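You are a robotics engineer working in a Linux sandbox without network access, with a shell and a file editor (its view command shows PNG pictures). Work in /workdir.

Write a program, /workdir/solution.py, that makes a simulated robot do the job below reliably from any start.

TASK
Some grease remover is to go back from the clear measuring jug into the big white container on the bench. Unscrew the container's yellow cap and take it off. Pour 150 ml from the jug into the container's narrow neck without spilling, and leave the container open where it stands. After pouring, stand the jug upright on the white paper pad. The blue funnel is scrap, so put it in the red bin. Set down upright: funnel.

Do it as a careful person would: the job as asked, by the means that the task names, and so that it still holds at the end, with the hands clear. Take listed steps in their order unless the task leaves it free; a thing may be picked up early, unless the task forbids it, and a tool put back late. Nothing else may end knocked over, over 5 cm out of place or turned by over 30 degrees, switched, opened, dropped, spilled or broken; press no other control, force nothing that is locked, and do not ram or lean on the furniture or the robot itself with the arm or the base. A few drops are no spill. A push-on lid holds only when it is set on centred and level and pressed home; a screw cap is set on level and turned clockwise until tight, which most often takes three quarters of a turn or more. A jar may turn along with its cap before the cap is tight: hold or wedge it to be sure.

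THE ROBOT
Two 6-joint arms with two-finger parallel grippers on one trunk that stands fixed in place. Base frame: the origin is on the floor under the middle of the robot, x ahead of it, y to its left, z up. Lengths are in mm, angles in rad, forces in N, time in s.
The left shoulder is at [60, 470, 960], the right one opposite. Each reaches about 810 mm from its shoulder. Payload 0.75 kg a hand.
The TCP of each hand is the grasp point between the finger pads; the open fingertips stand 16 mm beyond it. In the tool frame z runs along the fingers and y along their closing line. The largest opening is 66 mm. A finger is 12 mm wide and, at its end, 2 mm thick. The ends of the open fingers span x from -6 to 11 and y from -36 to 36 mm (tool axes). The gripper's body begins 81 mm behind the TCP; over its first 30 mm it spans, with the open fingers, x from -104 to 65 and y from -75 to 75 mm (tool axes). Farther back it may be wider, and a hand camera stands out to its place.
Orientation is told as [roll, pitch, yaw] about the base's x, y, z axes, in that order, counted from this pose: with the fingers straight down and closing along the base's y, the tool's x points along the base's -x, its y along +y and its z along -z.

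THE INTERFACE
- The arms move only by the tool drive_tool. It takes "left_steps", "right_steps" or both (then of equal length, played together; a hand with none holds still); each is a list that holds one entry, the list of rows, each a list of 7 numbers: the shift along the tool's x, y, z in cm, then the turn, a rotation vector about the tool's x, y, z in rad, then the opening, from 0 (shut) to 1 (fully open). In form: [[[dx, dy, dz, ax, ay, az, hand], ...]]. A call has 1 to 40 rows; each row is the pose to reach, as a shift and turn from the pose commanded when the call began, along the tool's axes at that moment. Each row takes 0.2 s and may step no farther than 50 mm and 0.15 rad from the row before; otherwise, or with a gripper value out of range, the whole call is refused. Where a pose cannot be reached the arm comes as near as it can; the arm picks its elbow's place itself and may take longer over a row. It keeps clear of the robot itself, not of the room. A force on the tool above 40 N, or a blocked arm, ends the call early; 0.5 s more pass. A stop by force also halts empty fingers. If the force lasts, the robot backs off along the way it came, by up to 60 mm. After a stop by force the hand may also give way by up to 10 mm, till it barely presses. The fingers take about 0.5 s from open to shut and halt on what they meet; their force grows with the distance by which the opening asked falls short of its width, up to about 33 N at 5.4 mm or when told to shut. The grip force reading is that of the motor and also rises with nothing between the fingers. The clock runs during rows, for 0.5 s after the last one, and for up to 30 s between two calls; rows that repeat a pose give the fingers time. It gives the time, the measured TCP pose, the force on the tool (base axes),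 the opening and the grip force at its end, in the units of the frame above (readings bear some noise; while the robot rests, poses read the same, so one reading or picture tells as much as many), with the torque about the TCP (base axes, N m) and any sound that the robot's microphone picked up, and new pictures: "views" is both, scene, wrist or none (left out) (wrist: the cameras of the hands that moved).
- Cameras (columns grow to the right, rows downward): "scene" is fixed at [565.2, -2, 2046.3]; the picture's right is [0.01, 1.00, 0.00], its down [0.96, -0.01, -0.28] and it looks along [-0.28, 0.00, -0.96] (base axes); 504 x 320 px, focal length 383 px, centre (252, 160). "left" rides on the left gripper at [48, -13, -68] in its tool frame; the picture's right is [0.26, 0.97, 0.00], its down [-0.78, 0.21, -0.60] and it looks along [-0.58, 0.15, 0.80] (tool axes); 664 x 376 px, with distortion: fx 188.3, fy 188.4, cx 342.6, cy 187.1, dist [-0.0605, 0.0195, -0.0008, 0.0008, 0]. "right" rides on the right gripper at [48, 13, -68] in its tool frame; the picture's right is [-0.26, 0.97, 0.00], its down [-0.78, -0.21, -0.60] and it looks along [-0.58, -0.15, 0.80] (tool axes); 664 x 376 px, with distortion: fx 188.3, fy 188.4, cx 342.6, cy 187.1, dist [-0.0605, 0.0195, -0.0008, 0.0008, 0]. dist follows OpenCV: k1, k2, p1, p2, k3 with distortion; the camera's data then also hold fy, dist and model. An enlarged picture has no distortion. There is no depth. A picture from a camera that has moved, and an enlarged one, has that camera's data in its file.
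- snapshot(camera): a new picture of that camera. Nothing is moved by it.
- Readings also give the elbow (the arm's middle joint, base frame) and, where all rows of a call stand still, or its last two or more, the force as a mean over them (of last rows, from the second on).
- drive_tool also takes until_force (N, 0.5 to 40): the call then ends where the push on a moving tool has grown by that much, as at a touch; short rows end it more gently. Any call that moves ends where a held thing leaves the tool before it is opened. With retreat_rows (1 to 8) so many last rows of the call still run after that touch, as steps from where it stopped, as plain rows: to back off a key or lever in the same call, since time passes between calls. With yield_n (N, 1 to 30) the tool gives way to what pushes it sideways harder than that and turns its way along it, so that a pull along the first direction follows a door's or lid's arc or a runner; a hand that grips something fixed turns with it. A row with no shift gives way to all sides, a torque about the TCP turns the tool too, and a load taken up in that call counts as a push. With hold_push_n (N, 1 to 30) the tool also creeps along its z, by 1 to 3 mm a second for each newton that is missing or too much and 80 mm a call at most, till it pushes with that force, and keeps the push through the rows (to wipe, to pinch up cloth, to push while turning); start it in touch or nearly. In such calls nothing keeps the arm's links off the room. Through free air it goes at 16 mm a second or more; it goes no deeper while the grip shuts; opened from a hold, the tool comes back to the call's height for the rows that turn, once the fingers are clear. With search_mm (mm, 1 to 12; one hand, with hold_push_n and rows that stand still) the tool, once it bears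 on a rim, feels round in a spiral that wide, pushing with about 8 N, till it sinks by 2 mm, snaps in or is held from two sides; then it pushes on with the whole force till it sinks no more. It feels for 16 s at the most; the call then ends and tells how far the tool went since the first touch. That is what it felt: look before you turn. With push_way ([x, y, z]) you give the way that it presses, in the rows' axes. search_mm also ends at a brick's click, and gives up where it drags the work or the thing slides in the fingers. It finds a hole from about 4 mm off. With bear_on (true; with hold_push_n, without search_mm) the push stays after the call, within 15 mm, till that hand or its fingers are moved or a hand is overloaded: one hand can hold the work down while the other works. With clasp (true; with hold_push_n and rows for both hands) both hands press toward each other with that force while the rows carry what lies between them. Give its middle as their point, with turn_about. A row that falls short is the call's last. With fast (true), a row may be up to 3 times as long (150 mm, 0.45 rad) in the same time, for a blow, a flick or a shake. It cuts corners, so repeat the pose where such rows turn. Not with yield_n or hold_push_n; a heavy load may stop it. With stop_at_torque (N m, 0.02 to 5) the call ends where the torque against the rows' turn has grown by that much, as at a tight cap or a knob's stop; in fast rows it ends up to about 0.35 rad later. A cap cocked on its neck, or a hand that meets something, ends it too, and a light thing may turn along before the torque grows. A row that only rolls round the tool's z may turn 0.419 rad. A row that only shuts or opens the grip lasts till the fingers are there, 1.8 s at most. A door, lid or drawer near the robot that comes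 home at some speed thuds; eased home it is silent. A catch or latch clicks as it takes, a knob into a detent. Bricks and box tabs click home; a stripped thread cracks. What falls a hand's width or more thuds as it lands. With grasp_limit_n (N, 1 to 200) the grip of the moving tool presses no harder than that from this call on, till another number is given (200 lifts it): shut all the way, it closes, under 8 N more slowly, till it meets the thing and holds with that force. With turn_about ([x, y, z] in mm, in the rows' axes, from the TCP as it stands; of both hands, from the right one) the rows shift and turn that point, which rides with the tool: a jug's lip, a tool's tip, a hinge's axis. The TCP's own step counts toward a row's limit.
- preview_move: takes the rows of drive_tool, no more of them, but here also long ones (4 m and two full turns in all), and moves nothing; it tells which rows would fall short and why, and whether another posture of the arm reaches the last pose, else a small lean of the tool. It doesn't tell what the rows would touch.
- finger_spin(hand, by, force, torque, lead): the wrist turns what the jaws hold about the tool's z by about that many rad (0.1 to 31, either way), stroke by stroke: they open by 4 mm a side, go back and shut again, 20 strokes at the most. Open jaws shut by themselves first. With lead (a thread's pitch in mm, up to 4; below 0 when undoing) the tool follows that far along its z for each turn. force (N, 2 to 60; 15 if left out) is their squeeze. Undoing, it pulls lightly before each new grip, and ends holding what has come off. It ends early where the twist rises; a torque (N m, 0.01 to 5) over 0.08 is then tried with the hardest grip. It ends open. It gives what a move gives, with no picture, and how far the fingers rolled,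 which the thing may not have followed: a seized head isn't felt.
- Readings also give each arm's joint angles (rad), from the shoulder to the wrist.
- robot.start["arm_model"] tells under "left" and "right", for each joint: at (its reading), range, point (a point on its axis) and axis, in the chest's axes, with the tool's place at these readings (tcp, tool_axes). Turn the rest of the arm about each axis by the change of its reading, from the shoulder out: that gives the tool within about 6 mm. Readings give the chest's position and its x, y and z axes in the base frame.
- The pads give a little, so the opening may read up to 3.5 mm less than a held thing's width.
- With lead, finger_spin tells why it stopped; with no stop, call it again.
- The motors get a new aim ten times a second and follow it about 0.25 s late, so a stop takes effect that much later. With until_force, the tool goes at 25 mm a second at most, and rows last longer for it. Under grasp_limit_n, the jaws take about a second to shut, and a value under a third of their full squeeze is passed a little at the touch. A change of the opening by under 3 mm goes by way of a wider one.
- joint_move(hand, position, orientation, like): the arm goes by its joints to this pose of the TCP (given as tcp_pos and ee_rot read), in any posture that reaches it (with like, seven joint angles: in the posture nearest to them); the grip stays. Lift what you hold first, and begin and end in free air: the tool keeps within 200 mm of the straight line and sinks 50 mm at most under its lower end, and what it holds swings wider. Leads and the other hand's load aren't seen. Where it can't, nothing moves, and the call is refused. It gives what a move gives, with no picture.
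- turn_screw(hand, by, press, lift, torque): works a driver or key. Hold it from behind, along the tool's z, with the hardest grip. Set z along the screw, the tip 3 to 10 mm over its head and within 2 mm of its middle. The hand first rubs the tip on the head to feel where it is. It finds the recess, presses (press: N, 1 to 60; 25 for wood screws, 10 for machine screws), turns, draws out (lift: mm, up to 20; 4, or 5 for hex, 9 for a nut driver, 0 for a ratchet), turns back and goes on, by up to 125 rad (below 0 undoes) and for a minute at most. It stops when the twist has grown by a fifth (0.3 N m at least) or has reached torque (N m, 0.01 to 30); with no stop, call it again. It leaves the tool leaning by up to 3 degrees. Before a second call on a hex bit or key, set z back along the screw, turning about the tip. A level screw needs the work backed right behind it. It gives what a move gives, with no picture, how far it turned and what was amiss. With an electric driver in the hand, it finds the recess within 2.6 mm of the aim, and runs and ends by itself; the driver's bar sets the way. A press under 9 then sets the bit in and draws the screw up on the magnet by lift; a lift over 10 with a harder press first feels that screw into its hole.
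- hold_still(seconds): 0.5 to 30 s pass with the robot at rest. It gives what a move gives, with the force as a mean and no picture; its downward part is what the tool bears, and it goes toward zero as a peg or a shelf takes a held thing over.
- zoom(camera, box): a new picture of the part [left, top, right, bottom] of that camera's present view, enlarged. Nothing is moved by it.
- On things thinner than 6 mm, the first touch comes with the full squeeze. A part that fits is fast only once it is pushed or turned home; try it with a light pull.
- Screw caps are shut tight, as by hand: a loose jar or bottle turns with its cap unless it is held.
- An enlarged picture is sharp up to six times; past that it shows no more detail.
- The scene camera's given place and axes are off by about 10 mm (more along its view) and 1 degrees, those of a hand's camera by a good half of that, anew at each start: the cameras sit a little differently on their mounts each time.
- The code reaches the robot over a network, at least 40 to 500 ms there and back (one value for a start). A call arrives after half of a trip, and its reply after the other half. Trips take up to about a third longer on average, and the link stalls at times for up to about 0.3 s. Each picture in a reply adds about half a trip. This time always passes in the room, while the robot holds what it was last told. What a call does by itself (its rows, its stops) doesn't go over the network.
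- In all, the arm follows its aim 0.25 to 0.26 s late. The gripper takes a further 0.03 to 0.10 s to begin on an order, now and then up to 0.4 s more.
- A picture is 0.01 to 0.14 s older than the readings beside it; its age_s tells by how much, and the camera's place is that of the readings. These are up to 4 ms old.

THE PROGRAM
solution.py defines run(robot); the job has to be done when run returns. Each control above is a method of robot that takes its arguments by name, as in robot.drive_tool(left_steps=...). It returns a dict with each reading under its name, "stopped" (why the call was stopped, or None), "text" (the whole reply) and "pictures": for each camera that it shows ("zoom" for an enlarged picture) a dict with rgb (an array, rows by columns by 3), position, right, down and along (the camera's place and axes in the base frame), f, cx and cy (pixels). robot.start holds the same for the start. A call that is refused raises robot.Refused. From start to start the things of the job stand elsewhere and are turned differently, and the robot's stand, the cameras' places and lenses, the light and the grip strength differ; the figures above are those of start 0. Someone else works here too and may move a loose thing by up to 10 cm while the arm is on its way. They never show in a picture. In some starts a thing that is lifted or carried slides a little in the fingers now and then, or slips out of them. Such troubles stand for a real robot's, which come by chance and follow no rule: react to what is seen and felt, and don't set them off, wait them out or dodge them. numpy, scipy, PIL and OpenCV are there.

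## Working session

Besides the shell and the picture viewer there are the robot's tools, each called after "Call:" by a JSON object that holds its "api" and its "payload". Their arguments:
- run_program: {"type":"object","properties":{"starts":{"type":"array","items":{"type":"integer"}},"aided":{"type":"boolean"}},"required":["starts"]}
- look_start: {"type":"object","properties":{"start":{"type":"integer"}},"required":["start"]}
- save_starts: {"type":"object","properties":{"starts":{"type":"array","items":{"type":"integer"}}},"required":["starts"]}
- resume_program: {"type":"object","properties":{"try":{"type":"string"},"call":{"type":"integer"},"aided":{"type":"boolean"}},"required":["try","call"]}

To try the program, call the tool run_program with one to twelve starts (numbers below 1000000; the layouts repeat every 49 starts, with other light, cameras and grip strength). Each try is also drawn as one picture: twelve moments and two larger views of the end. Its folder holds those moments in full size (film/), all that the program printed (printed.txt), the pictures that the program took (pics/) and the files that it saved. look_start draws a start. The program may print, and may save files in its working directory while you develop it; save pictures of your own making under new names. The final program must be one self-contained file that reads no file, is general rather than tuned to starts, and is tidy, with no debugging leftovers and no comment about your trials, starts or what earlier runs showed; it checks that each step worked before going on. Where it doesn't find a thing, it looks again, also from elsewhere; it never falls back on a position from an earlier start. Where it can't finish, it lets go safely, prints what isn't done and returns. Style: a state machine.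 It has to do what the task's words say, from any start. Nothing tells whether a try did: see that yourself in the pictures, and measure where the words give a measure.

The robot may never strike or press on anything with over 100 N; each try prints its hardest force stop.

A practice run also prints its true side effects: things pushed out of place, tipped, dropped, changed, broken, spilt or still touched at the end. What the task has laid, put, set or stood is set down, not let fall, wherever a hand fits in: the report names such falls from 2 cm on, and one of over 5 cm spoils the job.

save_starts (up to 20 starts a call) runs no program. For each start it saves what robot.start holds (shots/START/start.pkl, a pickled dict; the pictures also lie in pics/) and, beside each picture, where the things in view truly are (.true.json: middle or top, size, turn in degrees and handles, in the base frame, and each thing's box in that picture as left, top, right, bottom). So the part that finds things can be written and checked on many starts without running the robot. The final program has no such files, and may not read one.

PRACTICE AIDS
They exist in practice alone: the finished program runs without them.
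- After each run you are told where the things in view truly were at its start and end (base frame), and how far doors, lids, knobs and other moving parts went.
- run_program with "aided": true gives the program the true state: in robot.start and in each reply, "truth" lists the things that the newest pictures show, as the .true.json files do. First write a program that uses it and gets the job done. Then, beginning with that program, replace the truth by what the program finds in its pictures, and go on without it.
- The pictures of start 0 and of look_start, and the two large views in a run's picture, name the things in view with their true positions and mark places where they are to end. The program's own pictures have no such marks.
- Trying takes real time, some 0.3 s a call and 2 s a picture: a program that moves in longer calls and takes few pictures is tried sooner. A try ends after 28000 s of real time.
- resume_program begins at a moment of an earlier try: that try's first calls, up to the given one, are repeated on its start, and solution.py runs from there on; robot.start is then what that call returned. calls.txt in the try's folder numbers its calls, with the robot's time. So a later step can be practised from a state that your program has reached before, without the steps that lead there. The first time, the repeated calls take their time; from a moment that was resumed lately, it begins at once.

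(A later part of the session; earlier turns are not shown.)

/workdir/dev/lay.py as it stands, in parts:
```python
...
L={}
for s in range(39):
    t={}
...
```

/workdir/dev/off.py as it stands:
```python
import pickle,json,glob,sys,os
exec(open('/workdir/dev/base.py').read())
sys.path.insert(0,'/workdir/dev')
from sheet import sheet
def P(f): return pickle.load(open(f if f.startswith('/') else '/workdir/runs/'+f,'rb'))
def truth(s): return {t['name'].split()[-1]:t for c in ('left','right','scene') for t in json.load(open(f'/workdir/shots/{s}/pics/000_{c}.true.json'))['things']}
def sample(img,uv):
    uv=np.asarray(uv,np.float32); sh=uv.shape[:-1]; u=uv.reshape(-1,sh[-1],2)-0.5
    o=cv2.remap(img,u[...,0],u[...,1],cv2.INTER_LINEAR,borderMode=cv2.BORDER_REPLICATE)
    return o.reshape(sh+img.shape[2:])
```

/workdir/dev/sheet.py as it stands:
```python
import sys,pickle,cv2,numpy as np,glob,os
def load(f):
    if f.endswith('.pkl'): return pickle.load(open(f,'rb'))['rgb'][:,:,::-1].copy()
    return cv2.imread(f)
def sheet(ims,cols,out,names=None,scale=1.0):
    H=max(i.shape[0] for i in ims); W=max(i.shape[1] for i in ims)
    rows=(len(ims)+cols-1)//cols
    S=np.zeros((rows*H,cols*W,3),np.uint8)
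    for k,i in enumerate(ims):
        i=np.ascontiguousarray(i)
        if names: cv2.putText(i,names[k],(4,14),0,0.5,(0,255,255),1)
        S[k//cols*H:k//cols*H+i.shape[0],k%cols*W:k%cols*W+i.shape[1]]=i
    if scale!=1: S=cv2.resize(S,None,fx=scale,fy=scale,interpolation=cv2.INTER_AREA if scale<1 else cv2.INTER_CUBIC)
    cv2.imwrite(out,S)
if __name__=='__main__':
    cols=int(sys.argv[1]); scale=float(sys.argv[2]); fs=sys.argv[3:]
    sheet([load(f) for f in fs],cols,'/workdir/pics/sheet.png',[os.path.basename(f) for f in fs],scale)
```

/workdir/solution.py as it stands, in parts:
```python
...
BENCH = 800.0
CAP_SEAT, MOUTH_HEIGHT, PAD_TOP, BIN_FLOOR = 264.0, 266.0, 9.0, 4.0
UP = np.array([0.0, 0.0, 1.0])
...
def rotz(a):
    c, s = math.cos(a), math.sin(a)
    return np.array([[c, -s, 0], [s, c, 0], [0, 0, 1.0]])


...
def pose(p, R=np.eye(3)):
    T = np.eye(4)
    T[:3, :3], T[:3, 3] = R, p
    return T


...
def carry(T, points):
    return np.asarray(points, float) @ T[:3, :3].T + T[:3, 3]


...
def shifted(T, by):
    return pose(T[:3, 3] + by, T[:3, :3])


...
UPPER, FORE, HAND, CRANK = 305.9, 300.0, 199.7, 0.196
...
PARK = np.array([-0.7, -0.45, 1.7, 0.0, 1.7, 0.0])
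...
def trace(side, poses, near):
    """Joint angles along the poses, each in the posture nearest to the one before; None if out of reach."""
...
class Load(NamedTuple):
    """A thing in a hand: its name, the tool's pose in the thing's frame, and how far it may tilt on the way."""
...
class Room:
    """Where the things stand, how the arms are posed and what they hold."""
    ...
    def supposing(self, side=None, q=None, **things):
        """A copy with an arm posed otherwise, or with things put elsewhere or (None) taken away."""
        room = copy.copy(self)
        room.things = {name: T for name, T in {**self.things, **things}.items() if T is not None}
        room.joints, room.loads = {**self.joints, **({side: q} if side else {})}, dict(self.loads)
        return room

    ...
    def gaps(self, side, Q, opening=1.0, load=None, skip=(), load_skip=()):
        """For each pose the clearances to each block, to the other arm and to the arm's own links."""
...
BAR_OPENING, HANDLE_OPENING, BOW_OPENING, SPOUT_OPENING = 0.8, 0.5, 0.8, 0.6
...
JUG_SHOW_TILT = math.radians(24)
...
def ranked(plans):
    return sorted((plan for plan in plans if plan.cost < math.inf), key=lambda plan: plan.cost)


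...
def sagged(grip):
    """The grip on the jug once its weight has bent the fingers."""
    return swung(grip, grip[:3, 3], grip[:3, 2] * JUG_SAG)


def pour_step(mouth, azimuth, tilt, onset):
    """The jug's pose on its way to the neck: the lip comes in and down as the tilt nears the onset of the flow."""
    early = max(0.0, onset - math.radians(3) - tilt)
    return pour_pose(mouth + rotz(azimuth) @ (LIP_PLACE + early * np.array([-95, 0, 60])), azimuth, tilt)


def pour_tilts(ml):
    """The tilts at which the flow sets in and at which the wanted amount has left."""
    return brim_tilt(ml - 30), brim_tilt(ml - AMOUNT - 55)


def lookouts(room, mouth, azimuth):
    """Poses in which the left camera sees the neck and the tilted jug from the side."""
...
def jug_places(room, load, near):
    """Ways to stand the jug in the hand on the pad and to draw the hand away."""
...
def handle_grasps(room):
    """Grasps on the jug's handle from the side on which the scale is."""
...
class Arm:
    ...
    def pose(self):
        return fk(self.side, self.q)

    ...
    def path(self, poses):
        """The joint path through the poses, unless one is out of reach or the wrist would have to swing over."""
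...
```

View /workdir/runs/045_start41/film.png

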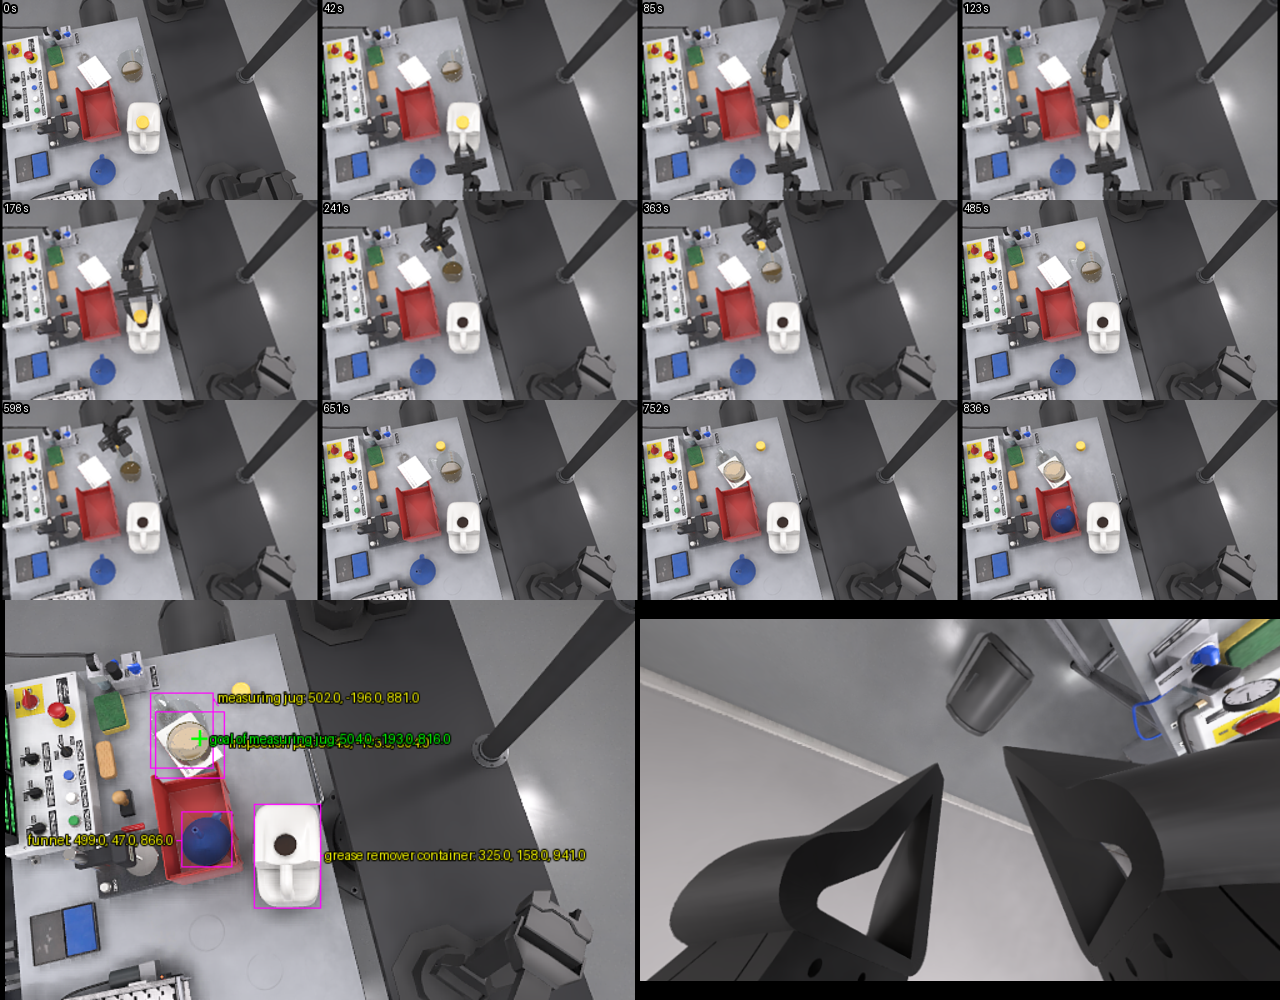

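```bash
cd /workdir; cat dev/tplan.py; ls shots | tr '\n' ' '; ls runs | tr '\n' ' '
```

```text
exec(open('/workdir/dev/lib.py').read())
what=sys.argv[1]
for s in eval(sys.argv[2]):
    r=true_room(s); t0=time.time(); out=''
    try:
      if what=='open':
        p=plan_opening(r); t=p.extra; C=r.things['container']
        out='%s yaw %d cost %.1f hold %s bend %.2f | turn %s stroke %.2f cost %.1f bend %.2f'%(p.side,D(yaw_of(C)),p.cost,azdip(p.grip),p.path[:,2].min()-CRANK,azdip(C@t.grip),t.extra,t.cost,t.path[:,2].min()-CRANK)
        n=len(r.route(p.side,p.path[0])); r.joints[p.side]=p.path[-1]; m=len(r.route(t.side,t.path[0])); r.joints[p.side]=PARK; r.joints[t.side]=t.path[-1]
        r.loads[t.side]=Load('cap',shifted(t.grip,-UP*264)); c=best(cap_places(r,t.side,lambda p:np.ones(len(p),bool)),'lay'); out+=' | cap %s %.1f routes %d %d %d'%(c.extra[:2].round(),c.cost,n,m,len(r.route(t.side,c.path[0])))
      if what=='jug':
        ps=ranked(jug_jobs(r)); out='yaw %4d direct %s '%(D(yaw_of(r.things['jug'])),'%.1f'%ps[0].cost if ps else '-'); g=min((p.cost for p in handle_grasps(r)),default=math.inf); out+='(grasp %.1f) '%g
        if g>6 or not ps:
            t=best(jug_turns(r),'turn'); out+='turn %d cost %.1f dip %d '%(D(t.extra),t.cost,azdip(t.grip)[1]); r.route('right',t.path[0]); r.things['jug']=r.things['jug']@pose([0,0,0],rotz(t.extra)); ps=ranked(jug_jobs(r))
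        p=best(ps,'jug'); o=p.extra; out+='| cost %.1f dip %d psi %d pour %.1f bend %.2f q4 %.2f'%(p.cost,azdip(p.grip)[1],D(o.extra[0]),o.cost,o.path[:,2].min()-CRANK,np.abs(o.path[:,4]).min())
        n=len(r.route('right',p.path[0])); J=r.things.pop('jug'); ld=r.loads['right']=Load('jug',sagged(p.grip),JUG_CARRY_TILT); r.joints['right']=trace('right',[shifted(J@ld.grip,UP*60)],p.path[-1])[0]
        k=len(r.route('left',o.extra[1])); r.joints['left']=o.extra[1]; m=len(r.route('right',o.path[0])); r.joints['right']=o.path[0]; pl=best(jug_places(r,ld,o.path[0]),'place'); out+=' place %d %.1f'%(D(yaw_of(pl.extra)),pl.cost); out+=' routes %s'%[n,k,m,len(r.route('right',pl.path[0]))]
      if what=='fun':
        p=best(funnel_jobs(r),'funnel'); o=p.extra; B=r.things['bin']; out='roll %d z %d '%(p.grip[2,0]>0,p.grip[2,3]); out+='cost %.1f grip %s place %.1f %s y %.0f top %s bend %.2f'%(p.cost,azdip(p.grip),o.cost,azdip(o.extra[-1]@p.grip),(inverse(B)@o.extra[-1])[1,3],azdip(o.extra[0]@p.grip),o.path[:,2].min()-CRANK)
        n=len(r.route('left',p.path[0])); F=r.things.pop('funnel'); ld=r.loads['left']=Load('funnel',p.grip,0.8); r.joints['left']=trace('left',[shifted(F@ld.grip,UP*40)],p.path[-1])[0]
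        out+=' gap %.0f'%r.gaps('left',o.path,.3,ld,load_skip=('bench',)).min(); out+=' routes %s'%[n,len(r.route('left',o.path[0]))]
    except Setback as e: out+=' FAIL %s'%e
    print('%2d'%s,out,'%.1fs'%(time.time()-t0),flush=True)
0 1 10 11 12 13 14 15 16 17 18 19 2 20 21 22 23 24 25 26 27 28 29 3 30 31 32 33 34 35 36 37 38 4 5 6 7 8 9 002_start1 004_start0 005_start16 006_start1 006_start10 006_start14 006_start19 006_start2 006_start27 006_start28 006_start3 006_start4 006_start5 006_start6 006_start8 007_start2 008_start2 009_start3 010_start3 011_start2 012_start2 013_start2 014_start2 015_start2 016_start2 017_start2 018_start2 019_start2 020_start2 021_start2 022_start2 023_start2 024_start2 025_start2 026_start2 027_start0 027_start1 027_start2 027_start3 028_start0 028_start12 028_start15 028_start27 028_start3 028_start6 029_start12 029_start15 029_start26 029_start3 030_start12 030_start15 030_start3 030_start30 030_start6 031_start12 031_start15 031_start3 031_start30 031_start34 031_start6 032_start0 032_start1 032_start26 032_start3 032_start30 032_start4 032_start5 032_start7 033_start0 034_start0 034_start10 034_start11 034_start2 034_start26 034_start30 034_start6 034_start7 034_start8 034_start9 035_start12 035_start13 035_start14 035_start15 035_start16 035_start17 035_start18 035_start19 035_start20 035_start21 035_start22 035_start6 036_start17 036_start18 036_start19 036_start21 036_start22 036_start23 036_start24 036_start25 036_start27 036_start28 036_start29 036_start32 037_start19 037_start26 037_start3 037_start30 037_start31 037_start33 037_start34 037_start35 037_start36 037_start37 037_start38 037_start5 038_start52 038_start53 038_start58 038_start60 038_start61 038_start68 038_start75 038_start76 038_start83 038_start86 039_start31 039_start33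 039_start34 039_start35 039_start36 039_start37 039_start38 039_start49 039_start50 039_start51 039_start54 039_start56 040_start18 040_start33 040_start54 040_start55 040_start57 040_start59 040_start62 040_start63 040_start64 040_start66 040_start70 040_start75 041_start75 042_start75 043_start75 044_start65 044_start67 044_start69 044_start71 044_start72 044_start73 044_start74 044_start75 044_start76 044_start77 044_start78 044_start82 045_start39 045_start40 045_start41 045_start42 045_start43 045_start44 045_start45 045_start46 045_start47 045_start48 
```

```bash
cd /workdir; cat > dev/t41.py <<'E'
import sys; sys.path.insert(0,'/workdir')
exec(open('/workdir/solution.py').read())
room=Room()
def P(x,y,a): return pose([x,y,BENCH],rotz(math.radians(a)))
room.things={'container':P(325,158,78),'jug':P(321,-145,-70),'pad':P(504,-193,-67),'funnel':P(545,282,-96),'bin':P(505,29,0),'cap':P(400,-330,0)}
gs=ranked(handle_grasps(room)); print([round(g.cost,1) for g in gs])
empty=room.supposing(jug=None)
for g in gs[:3]:
    load=Load('jug',sagged(g.grip))
    mouth = carry(room.things["container"], UP * MOUTH_HEIGHT)
    onset, last = pour_tilts(room.ml)
    for azimuth in np.radians(np.arange(70, 231, 10)):
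        poses = [pour_step(mouth, azimuth, tilt, onset) @ load.grip for tilt in np.linspace(JUG_SHOW_TILT, last, 8)]
        Q = trace("right", [shifted(poses[0], UP * 20)] + poses, g.path[-1])
        if Q is None: print(round(math.degrees(azimuth)),'none'); continue
        cost = empty.supposing("left", PARK).cost("right", Q, HANDLE_OPENING, load, load_skip=("neck",))
        lo=ranked(lookouts(empty.supposing("right", Q[0]), mouth, azimuth))
        print(round(math.degrees(azimuth)),round(cost,1),'bend',round(Q[:,2].min()-CRANK,2),'gap',empty.gaps('right',Q,0.5,load,(),('neck',)).min().round(),'look',[round(l.cost,1) for l in lo[:2]])
    print('places',[round(p.cost,1) for p in ranked(jug_places(empty,load,g.path[-1]))[:3]])
E
python3 dev/t41.py
```

```text
[np.float64(2.8), np.float64(4.0), np.float64(7.2), np.float64(8.0), np.float64(9.6)]
70 none
80 none
90 none
100 inf bend 0.35 gap 20.0 look []
110 inf bend 0.63 gap 22.0 look [np.float64(8.1)]
120 inf bend 0.76 gap 25.0 look [np.float64(3.4), np.float64(3.6)]
130 inf bend 0.82 gap 27.0 look [np.float64(2.1), np.float64(2.3)]
140 inf bend 0.82 gap 31.0 look [np.float64(0.9), np.float64(1.4)]
150 inf bend 0.75 gap 34.0 look [np.float64(0.6), np.float64(0.7)]
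160 inf bend 0.25 gap 35.0 look [np.float64(0.2), np.float64(0.7)]
170 none
180 none
190 none
200 none
210 none
220 none
230 none
places [np.float64(0.0), np.float64(0.1), np.float64(0.1)]
70 none
80 none
90 none
100 none
110 inf bend 0.2 gap 22.0 look [np.float64(8.1)]
120 inf bend 0.51 gap 25.0 look [np.float64(3.4), np.float64(3.6)]
130 inf bend 0.63 gap 27.0 look [np.float64(2.1), np.float64(2.3)]
140 inf bend 0.67 gap 31.0 look [np.float64(0.9), np.float64(1.4)]
150 inf bend 0.63 gap 34.0 look [np.float64(0.6), np.float64(0.7)]
160 none
170 none
180 none
190 none
200 none
210 none
220 none
230 none
places [np.float64(0.0), np.float64(0.1), np.float64(0.1)]
70 none
80 none
90 none
100 none
110 none
120 none
130 inf bend 0.29 gap 27.0 look [np.float64(2.1), np.float64(2.3)]
140 inf bend 0.42 gap 31.0 look [np.float64(0.9), np.float64(1.4)]
150 inf bend 0.44 gap 34.0 look [np.float64(0.6), np.float64(0.7)]
160 none
170 none
180 none
190 none
200 none
210 none
220 none
230 none
places [np.float64(0.2), np.float64(0.2), np.float64(0.3)]
```

Call:
{"api": "save_starts", "payload": {"starts": [39,40,41,42,43,44,45,46,47,48]}}

```text
shots/39: start.pkl, pics/000_scene.true.json, pics/000_right.true.json, pics/000_left.true.json
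shots/40: start.pkl, pics/000_scene.true.json, pics/000_right.true.json, pics/000_left.true.json
shots/41: start.pkl, pics/000_scene.true.json, pics/000_right.true.json, pics/000_left.true.json
shots/42: start.pkl, pics/000_scene.true.json, pics/000_right.true.json, pics/000_left.true.json
shots/43: start.pkl, pics/000_scene.true.json, pics/000_right.true.json, pics/000_left.true.json
shots/44: start.pkl, pics/000_scene.true.json, pics/000_right.true.json, pics/000_left.true.json
shots/45: start.pkl, pics/000_scene.true.json, pics/000_right.true.json, pics/000_left.true.json
shots/46: start.pkl, pics/000_scene.true.json, pics/000_right.true.json, pics/000_left.true.json
shots/47: start.pkl, pics/000_scene.true.json, pics/000_right.true.json, pics/000_left.true.json
shots/48: start.pkl, pics/000_scene.true.json, pics/000_right.true.json, pics/000_left.true.json
```

```bash
cd /workdir; cat dev/lib.py; cat dev/harness.py; cat dev/lg.sh; grep -l "out of reach" runs/0[34]*/log.txt | head -20
```

```text
import glob,sys,os,json,pickle,time
for _f in sorted(glob.glob('/workdir/src/*.py')): exec(compile(open(_f).read(),_f,'exec'))
sys.path.insert(0,'/workdir/dev')
from sheet import sheet
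np.set_printoptions(suppress=True,linewidth=200)
L=json.load(open('/workdir/dev/layouts.json'))
def P(f): return pickle.load(open(f if f.startswith('/') else '/workdir/runs/'+f,'rb'))
def true_room(s):
    r=Room()
    for n,(x,y,a) in L[str(s)].items():
        a=math.radians(a); r.things[n]=pose(np.array([x,y,800.])-heading(a)*{'jug':14,'funnel':10}.get(n,0),rotz(a))
    return r
D=lambda a: int(round(math.degrees(a)))
def azdip(T): return D(math.atan2(T[1,2],T[0,2])),D(-math.asin(T[2,2]))
def PK(pat):
    f=sorted(glob.glob('/workdir/runs/'+pat))[0]; d=pickle.load(open(f,'rb')); d['picture']['rgb']=cv2.imdecode(d['picture']['rgb'],1); d['file']=f
    return View(d['picture'],d['T'],d['gains']),d
def overlay(v,d,model,x,covers=()):
    points,curves,_=model; im=d['picture']['rgb'][:,:,::-1].copy(); uv=v.project(points(x))
    for (n,k,sg,*cov),col in zip(curves(uv,2),[(0,255,0),(0,255,255),(255,0,255),(255,255,0),(0,0,255),(255,128,0),(255,255,255),(0,128,255)]*2):
        if not len(sg): continue
        seg,t,_=probes(uv,sg,6); c=uv[seg[:,0]]*(1-t)+uv[seg[:,1]]*t
        for o in list(cov)+list(covers): c=c[~within(c,o)]
        for p in c:
            if np.abs(p).max()<3000: cv2.circle(im,tuple(((p-.5)*16).astype(int)),14,col,-1,cv2.LINE_AA,4)
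    return cv2.rotate(im,cv2.ROTATE_180) if v.R[2,1]>.2 and d['camera']!='scene' else im
def state(pat):
    f=sorted(glob.glob('/workdir/runs/'+pat))[0]
    class U(pickle.Unpickler):
        def persistent_load(s,i): return None if i=='robot' else globals()[i]
    h=open(f,'rb'); pickle.load(h); return U(h).load()[2]
def picture(pat):
    f=sorted(glob.glob('/workdir/runs/'+pat+'.json'))[-1]; d=json.load(open(f)); d['rgb']=cv2.imread(f[:-4]+'png')[:,:,::-1].copy(); return d
def _dd(T): return "(%.0f %.0f %.0f y%.0f t%.1f)" % (*T[:3, 3], math.degrees(yaw_of(T)), math.degrees(tilt_of(T)))


# ================================================================ development harness
import pickle as _pk, os as _os, glob as _gl, time as _tm, sys as _sys, traceback as _tb
np.set_printoptions(suppress=True, linewidth=200, precision=2)
_LOG = open("log.txt", "w", buffering=1); _J = [None]; _N = [0]; _CALLS = [0]; _LAST = [None]
def _log(*a):
    t = _J[0].link.readings["clock"] if _J[0] else 0
    print("%6.1f #%d" % (t, _CALLS[0]), *a, file=_LOG)
def _d(T): return "(%.0f %.0f %.0f y%.0f t%.1f)" % (*T[:3, 3], math.degrees(yaw_of(T)), math.degrees(tilt_of(T)))
def _wrap(cls, name, after):
    f = getattr(cls, name)
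    def g(self, *a, **k):
        r = f(self, *a, **k); after(self, r, *a, **k); return r
    setattr(cls, name, g)
def _truth(*names):
    ts = _J[0].link.readings.get("truth") or []
    return " ".join("%s=%s y%s t%s" % (t["name"].split()[-1], t.get("centre", t.get("top")), t.get("yaw"), t.get("tilt")) for t in ts if t["name"].split()[-1] in names)
_TN = {"funnel's cone": "funnel", "bin's front": "bin", "open container": "container", "container's end": "container", "cap": "lid"}
_take = Link.take
def _tk(self, reply):
    if reply is not self.robot.start: _CALLS[0] += 1
    if reply.get("stopped"): _log("STOP", reply["stopped"])
    if "reach" in reply.get("text", "") and reply is not self.robot.start: _log("TEXT", [l for l in reply["text"].split("\n") if "reach" in l])
    for k in reply:
        if "sound" in k and reply[k]: _log("SOUND", reply[k])
    return _take(self, reply)
Link.take = _tk
_view = Eyes.view
def _vw(self, camera, picture):
    v = _view(self, camera, picture)
    if picture is not self.lenses[camera]:
        v.raw = dict(picture=picture, T=pose(v.p, v.R), gains=self.gains[camera], camera=camera, truth=self.link.readings.get("truth"),
                     joints=dict(self.room.joints), widths={s: self.link.readings[s + "_width"] for s in OTHER})
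        _LAST[0] = v
    return v
Eyes.view = _vw
_fit = fit; _BEST = {}
def fit(view, model, x0, spread, reaches, start=None, covers=()):
    r = _fit(view, model, x0, spread, reaches, start, covers)
    if reaches[-1] == 2 and r[0] >= getattr(view, "top", (-1,))[0]: view.top = (r[0], model, r[1], covers)
    return r
def _keep(tag, **more):
    v = _LAST[0]
    if v is None or not hasattr(v, "top"): return ""
    score, (points, curves, _), x, covers = v.top; im = v.raw["picture"]["rgb"][:, :, ::-1].copy(); uv = v.project(points(x))
    for o in covers: cv2.polylines(im, [np.clip(o, -3000, 3000).astype(np.int32)], True, (0, 128, 255), 1)
    for (n, k, sg, *cov), col in zip(curves(uv, 2), [(0,255,0),(0,255,255),(255,0,255),(255,255,0),(0,0,255),(255,128,0),(255,255,255),(0,128,255)] * 2):
        if not len(sg): continue
        seg, t, _ = probes(uv, sg, 6); c = uv[seg[:, 0]] * (1 - t) + uv[seg[:, 1]] * t
        for o in cov: c = c[~within(c, o)]
        for p in c:
            if np.abs(p).max() < 3000: cv2.circle(im, tuple(((p - .5) * 16).astype(int)), 14, col, -1, cv2.LINE_AA, 4)
    if v.R[2, 1] > 0.2 and v.raw["camera"] != "scene": im = cv2.rotate(im, cv2.ROTATE_180)
    name = "v%03d_%s" % (_CALLS[0], tag.replace(" ", "").replace("'", "")); cv2.imwrite(name + ".jpg", im, [1, 88])
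    raw = dict(v.raw, covers=covers, **more); raw["picture"] = dict(raw["picture"], rgb=cv2.imencode(".png", raw["picture"]["rgb"])[1])
    _pk.dump(raw, open(name + ".pk", "wb")); return name
_wrap(Eyes, "examine", lambda s, r, cam, name, guess, yaws=None: _log("examine", cam, name, _d(guess), "->", "%.2f" % r[0], _d(r[1]), _keep(name, guess=guess), _truth(_TN.get(name, name))))
_wrap(Eyes, "refine", lambda s, r, side, name, guess, pivot, *a: _log("refine", side, name, "%.2f" % r[0], "d", carry(r[1], pivot) - carry(guess, pivot), _d(r[1]), _keep("r" + name, guess=guess), _truth(_TN.get(name, name))))
_wrap(Eyes, "gauge", lambda s, r, guess, *a: _log("gauge %.2f ml %.1f" % (r[0], r[2]), "d", carry(r[1], JUG_MIDDLE) - carry(guess, JUG_MIDDLE), _d(r[1]), _keep("gauge", guess=guess), _truth("jug")))
def _al(s, tag):
    G = fk(s.side, s.goal); _log(tag, s.side, s.pose[:3, 3].round(0), "err", (s.pose[:3, 3] - G[:3, 3]).round(1), "%.1fdeg" % math.degrees(np.linalg.norm(rotvec(s.pose[:3, :3] @ G[:3, :3].T))),
        "w %.1f" % s.width, "F", s.link.readings[s.side + "_ft_force"], "bend %.2f" % (s.q[2] - CRANK))
_wrap(Arm, "follow", lambda s, r, *a, **k: _al(s, "  mv"))
_wrap(Arm, "grip", lambda s, r, *a, **k: _al(s, "  grip"))
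def _neck(f):
    def g(s, *a):
        try: f(s, *a)
        finally: _log("neck %.2f" % _LAST[0].top[0], carry(s.frame, s.mouth) - s.mouth, np.degrees(s.frame[:2, 2]), _keep("neck", mouth=s.mouth, frame=s.frame), _truth("container"))
    return g
Pour.see_neck = _neck(Pour.see_neck)
def _top(f):
    def g(s):
        F = np.eye(4)
        try: F = f(s); return F
        finally: _log("top %.2f" % _LAST[0].top[0], carry(F, s.mouth) - s.mouth, np.degrees(F[:2, 2]), _keep("top", guess=s.eyes.room.things["container"]))
    return g
Pour.see_container = _top(Pour.see_container)
def _jug(f):
    def g(s, *a):
        r = -1; guess = s.frame @ s.jug
        try: r = f(s, *a); return r
        finally: _log("JUG %.2f ml %.1f (%.1f) tilt %.2f head %.0f roll %.1f lip" % (_LAST[0].top[0], r, s.ml, math.degrees(tilt_of(s.jug)), s.ml - brim_volume(tilt_of(s.jug)), math.degrees(s.jug[2, 1])),
                      ((carry(s.jug, JUG_LIP) - s.mouth) @ rotz(s.azimuth)).round(1), _keep("jug", guess=guess, frame=s.frame, ml=s.ml), _truth("jug"))
    return g
Pour.see_jug = _jug(Pour.see_jug)
_choose = Job.choose
def _ch(s):
    s.done |= set(SKIP); return _choose(s)
Job.choose = _ch
_wrap(Arm, "set_out", lambda s, r, plans, what: _log("plan", what, r.side, "%.1f" % r.cost))
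_best = best
def best(plans, what):
    p = _best(plans, what); _log("plan", what, p.side, "%.1f" % p.cost); return p

def run(robot):
    key = "%.1f_%s" % (robot.start["clock"], robot.start["right_tcp_pos"])
    state, job = "survey", None
    if robot.start["clock"] > 0:
        for f in sorted(_gl.glob("/workdir/runs/*/state_*.pkl"), reverse=True):
            with open(f, "rb") as h:
                t, p = _pk.load(h).split("_")
                if abs(float(t) - robot.start["clock"]) < 0.35 and np.abs(np.array(eval(p)) - robot.start["right_tcp_pos"]).max() < 3:
                    state, _CALLS[0], job = _load(h, robot); _J[0] = job; job.link.take(robot.start); _log("RESUMED", f); break
        assert job, "no saved state for " + key
    job = _J[0] = job or Job(robot); t0 = _tm.time(); setbacks = 0
    for _ in range(150):
        _log("STATE", state, "cpu %.0f real %.0f" % (_tm.process_time(), _tm.time() - t0))
        _save(job, state)
        if state == "end" or state in STOP_AT: break
        try:
            state = getattr(job, state)()
        except Setback as trouble:
            _log("SETBACK", trouble); print("#%d %s:" % (_CALLS[0], state), end=" "); setbacks += 1
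            if setbacks > MAX_SETBACKS: print(trouble); break
            state = job.recover(trouble)
    job.report(); print("ml", job.full, job.room.ml, "real %.0f" % (_tm.time() - t0))
class _P(_pk.Pickler):
    def persistent_id(self, o):
        if o is _J[0].link.robot: return "robot"
        if isinstance(o, type) and o.__name__ in globals() and globals()[o.__name__] is o and o.__module__ == Job.__module__: return o.__name__
def _save(job, state):
    r = job.link.readings
    with open("state_%03d_%s.pkl" % (_CALLS[0], state), "wb") as h:
        _pk.dump("%.1f_%s" % (r["clock"], r["right_tcp_pos"]), h); r.pop("pictures", None); _P(h, 2).dump((state, _CALLS[0], job))
def _load(h, robot):
    class U(_pk.Unpickler):
        def persistent_load(self, i): return robot if i == "robot" else globals()[i]
    return U(h).load()
#!/bin/bash
# lg.sh RUN from_call [to_call] [grep -v pattern]
r=$(ls -d /workdir/runs/$1* | head -1)
awk -v a=${2:-0} -v b=${3:-9999} '{n=substr($2,2)+0; if(n>=a&&n<=b) print}' $r/log.txt | grep -v -E "${4:-^$}" | sed -E 's/ +/ /g; s/\[ /[/g; s/v[0-9]{3}_[a-z]+ //; s/\.0\b//g' | cut -c1-170
runs/034_start10/log.txt
runs/034_start26/log.txt
runs/040_start55/log.txt
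runs/040_start57/log.txt
runs/040_start75/log.txt
```

```bash
cd /workdir; grep -h -A2 "out of reach" runs/0[34]*/log.txt | cut -c1-260 | head -30; python3 - <<'E'
import json
L=json.load(open('dev/layouts.json')); print(len(L), L['0'])
for s in range(39,49):
    t=json.load(open(f'shots/{s}/pics/000_scene.true.json'))
    if s==39: print(t)
E
grep -l layouts.json dev/*
```

```text
 340.3 #216 TEXT ["right hand out of reach, approached as far as the arm can: row 11 (row 11: the arm can't take that pose from this posture; short by 19.0 mm and 0.035 rad)"]
 343.5 #216 SETBACK the right arm did not get through: it fell short
 343.5 #216 STATE survey cpu 60 real 1967
--
 149.3 #79 TEXT ["right hand out of reach, approached as far as the arm can: row 17 (row 17: the arm can't take that pose from this posture; short by 5.0 mm and 0.017 rad)"]
 153.7 #79 SETBACK the right arm did not get through: it fell short
 153.7 #79 STATE survey cpu 14 real 280
--
 133.5 #65 TEXT ["right hand out of reach, approached as far as the arm can: row 17 (row 17: the arm can't take that pose from this posture; short by 27.0 mm and 0.105 rad)"]
 141.7 #66   mv right [ 327. -305. 1075.] err [ 2.5  2.9 -0.3] 0.6deg w 46.6 F [9.3, 1.9, 3.9] bend 2.48
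 141.7 #66 SETBACK the right arm did not get through: it fell short
--
 195.1 #108 TEXT ["right hand out of reach, approached as far as the arm can: row 19 (row 19: the arm can't take that pose from this posture; short by 8.0 mm and 0.035 rad)"]
 213.6 #109   mv right [ 338. -711. 1263.] err [-1.8  0.2 -3.3] 0.4deg w 32.9 F [-7.7, 1.9, -8.2] bend 1.84
 213.6 #109 SETBACK the right arm did not get through: it fell short
--
 184.2 #82 TEXT ["left hand out of reach, approached as far as the arm can: row 19 (row 19: the arm can't take that pose from this posture; short by 24.0 mm and 0.087 rad)"]
 192.3 #83   mv left [ 596.  424. 1150.] err [-2.   0.8 15. ] 1.1deg w 45.0 F [1.6, -0.5, 2.9] bend 1.65
 192.3 #83 SETBACK the left arm did not get through: it fell short
--
 383.4 #167 TEXT ["left hand out of reach, approached as far as the arm can: row 18 (row 18: the arm can't take that pose from this posture; short by 21.0 mm and 0.07 rad)"]
 391.4 #168   mv left [ 579.  398. 1120.] err [-3.3 -1.5 13.9] 1.4deg w 43.9 F [1.8, -1.8, 4.7] bend 1.75
 391.4 #168 SETBACK the left arm did not get through: it fell short
39 {'container': [353, 58, -164], 'jug': [339, -191, -72], 'pad': [527, -143, -30], 'funnel': [514, 403, 168], 'bin': [555, 90, 0]}
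{'time_s': 0.0, 'things': [{'name': 'grease remover container', 'centre': [291.0, 0.0, 941.0], 'size': [185.0, 128.0, 283.0], 'yaw': 90.0, 'tilt': 0, 'foot_top_z': [800.0, 1083.0], 'handles': [[291.0, 77.0, 982.0]], 'box': [207, 159, 248, 223]}, {'name': 'measuring jug', 'centre': [325.0, -278.0, 872.0], 'size': [173.0, 120.0, 145.0], 'yaw': -55.0, 'tilt': 0, 'foot_top_z': [800.0, 945.0], 'handles': [[371.0, -344.0, 880.0]], 'box': [215, 102, 247, 146]}, {'name': 'inspection pad', 'centre': [449.0, -488.0, 804.0], 'size': [148.0, 105.0, 9.0], 'yaw': 138.0, 'tilt': 0, 'foot_top_z': [800.0, 809.0], 'box': [189, 65, 229, 103]}, {'name': 'funnel', 'centre': [306.0, 253.0, 862.0], 'size': [135.0, 115.0, 125.0], 'yaw': -84.0, 'tilt': 0, 'foot_top_z': [800.0, 925.0], 'box': [201, 246, 232, 284]}, {'name': 'reject bin', 'top': [446.0, -40.0, 804.0], 'size': [136.0, 221.0], 'yaw': 0.0}, {'name': 'steel ring', 'centre': [607.0, 440.0, 893.0], 'size': [80.0, 80.0, 26.0], 'yaw': -20.0, 'tilt': 0, 'foot_top_z': [880.0, 906.0], 'box': [102, 298, 129, 320]}, {'name': 'air valve', 'centre': [592.0, -500.0, 860.0], 'handles': [[592.0, -500.0, 866.0]], 'moves': 'turns', 'axis': [0.0, 0.0, -1.0], 'pivot': [592.0, -500.0, 845.0], 'now': 0.0, 'shut_open': [0.0, 90.0], 'box': [170, 68, 178, 75]}]}
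dev/lay.py
dev/lib.py
dev/tcal.py
dev/tcon.py
```

```bash
cd /workdir; python3 - <<'E'
import glob,re
# lowest elbow bend reached while pouring, for each logged run
out=[]
for f in sorted(glob.glob('runs/0[34]*/log.txt')):
    st=None;b=[];e=[]
    for l in open(f):
        if 'STATE' in l: st=l.split()[3]
        m=re.search(r'mv right.*err \[([^\]]*)\].*bend ([\d.]+)',l)
        if m and st=='pour': b.append(float(m[2])); e.append([float(v) for v in m[1].split()])
    if b: out.append((min(b),f))
for o in sorted(out)[:14]: print(o)
E
```

```text
(0.89, 'runs/034_start26/log.txt')
(0.92, 'runs/032_start26/log.txt')
(0.94, 'runs/044_start75/log.txt')
(0.97, 'runs/032_start5/log.txt')
(0.98, 'runs/039_start34/log.txt')
(1.01, 'runs/039_start54/log.txt')
(1.03, 'runs/032_start4/log.txt')
(1.04, 'runs/032_start3/log.txt')
(1.07, 'runs/036_start21/log.txt')
(1.07, 'runs/040_start54/log.txt')
(1.08, 'runs/035_start12/log.txt')
(1.09, 'runs/039_start49/log.txt')
(1.11, 'runs/039_start37/log.txt')
(1.11, 'runs/040_start70/log.txt')
```

```bash
cd /workdir; cat dev/lay.py; sed -i 's/range(39)/range(49)/' dev/lay.py; python3 dev/lay.py | tail -50; python3 -c "
import json;print(len(json.load(open('dev/layouts.json'))))"
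```

```text
exec(open('/workdir/dev/off.py').read())
L={}
for s in range(39):
    t={}
    for c in ('left','right','scene'):
        for o in json.load(open(f'/workdir/shots/{s}/pics/000_{c}.true.json'))['things']: t[o['name'].split()[-1]]=o
    g=lambda k:(*[int(v) for v in (t[k].get('centre') or t[k].get('top'))[:2]],int(t[k].get('yaw',0))) if k in t else None
    L[s]={k:g(k) for k in ('container','jug','pad','funnel','bin')}
    c=np.array(L[s]['container'][:2])
    print(s,*[str(v).replace(' ','') for v in L[s].values()],round(np.linalg.norm(c-[60,-470])))
json.dump(L,open('layouts.json','w'))
0 (353,58,-164) (339,-191,-72) (527,-143,-30) (514,403,168) (555,90,0) 604
1 (292,50,90) (306,-253,91) (447,-253,-98) (291,258,-177) (447,10,0) 569
2 (309,50,90) (309,-240,-90) (522,-287,-95) (337,340,154) (464,10,0) 577
3 (380,0,90) (395,-270,81) (570,-256,0) (400,234,21) (535,-40,0) 569
4 (284,100,90) (284,-165,-90) (438,-141,-177) (408,296,-145) (439,60,0) 612
5 (398,50,90) (391,-175,-84) (481,-392,17) (531,273,-30) (553,10,0) 620
6 (283,-56,-92) (305,-243,7) (410,-480,126) (331,193,-50) (467,-40,0) 470
7 (308,50,90) (304,-236,-108) (411,-447,45) (476,255,125) (463,10,0) 576
8 (299,50,90) (314,-286,-90) (475,-434,97) (544,214,-13) (454,10,0) 572
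9 (285,50,90) (338,-225,21) (454,-397,-10) (368,278,145) (440,10,0) 567
10 (350,24,90) (327,-334,20) (517,-288,-108) (388,296,-79) (505,-16,0) 573
11 (339,97,84) (363,-242,-48) (568,-171,158) (445,302,-99) (555,40,0) 632
12 (360,0,90) (350,-287,-85) (527,-269,-13) (523,193,8) (515,-40,0) 558
13 (280,-12,94) (282,-299,-100) (465,-376,24) (306,295,71) (475,10,0) 508
14 (296,50,90) (385,-238,147) (434,-433,-101) (492,264,106) (451,10,0) 571
15 (397,6,-87) (382,-248,98) (594,-275,2) (495,328,-99) (562,10,0) 583
16 (305,-47,59) (299,-243,0) (505,-391,97) (444,204,-86) (505,-11,0) 489
17 (354,50,90) (354,-215,-90) (482,-442,159) (352,228,-91) (509,10,0) 597
18 (318,40,74) (384,-172,-2) (465,-384,-55) (365,255,24) (505,39,0) 572
19 (307,52,-10) (326,-275,-94) (526,-158,-168) (393,319,-36) (505,42,0) 577
20 (291,50,90) (291,-215,-90) (463,-371,114) (285,291,-174) (446,10,0) 569
21 (286,128,-85) (307,-150,126) (537,-283,-17) (514,289,-49) (505,42,0) 639
22 (329,50,90) (394,-229,85) (449,-445,-167) (395,341,36) (484,10,0) 585
23 (311,100,90) (394,-172,108) (429,-397,-93) (362,379,71) (466,60,0) 623
24 (295,51,-82) (284,-170,-90) (418,-263,90) (397,290,-28) (471,10,0) 572
25 (331,80,-92) (363,-165,-90) (535,-303,-75) (389,303,148) (518,60,0) 613
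26 (437,59,92) (447,-224,-50) (652,-237,-89) (517,264,-18) (605,34,0) 650
27 (284,0,90) (291,-298,-85) (462,-469,-69) (365,198,-30) (439,-40,0) 521
28 (308,29,-104) (323,-245,166) (518,-268,175) (344,232,16) (505,-19,0) 557
29 (293,67,-94) (286,-237,-85) (445,-384,70) (388,373,-82) (465,60,0) 585
30 (356,23,124) (354,-272,-179) (537,-317,-11) (449,344,-108) (555,42,0) 575
31 (306,50,90) (317,-225,-170) (450,-401,-103) (373,352,-142) (461,10,0) 575
32 (312,-29,-176) (352,-297,143) (542,-302,78) (457,190,-161) (505,-27,0) 508
33 (292,50,90) (273,-168,88) (475,-217,-22) (407,297,93) (447,10,0) 569
34 (421,50,90) (403,-217,13) (570,-388,-13) (516,277,-109) (576,10,0) 633
35 (345,0,90) (342,-300,103) (526,-280,-78) (364,195,-81) (500,-40,0) 550
36 (304,50,90) (300,-287,-82) (481,-335,-67) (545,261,97) (459,10,0) 574
37 (400,32,90) (376,-297,157) (606,-252,-79) (554,261,7) (555,-8,0) 606
38 (355,0,90) (387,-315,-9) (518,-489,113) (327,195,90) (510,-40,0) 555
39 (291,0,90) (325,-278,-55) (449,-488,138) (306,253,-84) (446,-40,0) 524
40 (309,-50,-161) (304,-301,-3) (437,-460,8) (345,262,23) (505,-26,0) 488
41 (325,160,76) (312,-156,-130) (504,-193,-67) (545,272,-96) (505,29,0) 683
42 (318,16,-81) (434,-281,2) (444,-462,107) (404,271,-67) (505,-12,0) 550
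43 (337,-78,96) (387,-308,95) (549,-366,119) (409,188,-12) (523,-40,0) 480
44 (281,0,90) (281,-265,-90) (404,-448,85) (420,266,-130) (436,-40,0) 519
45 (278,50,90) (278,-215,-90) (447,-330,54) (393,289,121) (433,10,0) 564
46 (314,50,90) (290,-247,72) (494,-238,-68) (470,216,-9) (469,10,0) 579
47 (288,100,90) (288,-165,-90) (480,-191,13) (310,357,144) (443,60,0) 614
48 (305,0,90) (302,-340,87) (488,-381,-125) (414,199,158) (460,-40,0) 530
39
```

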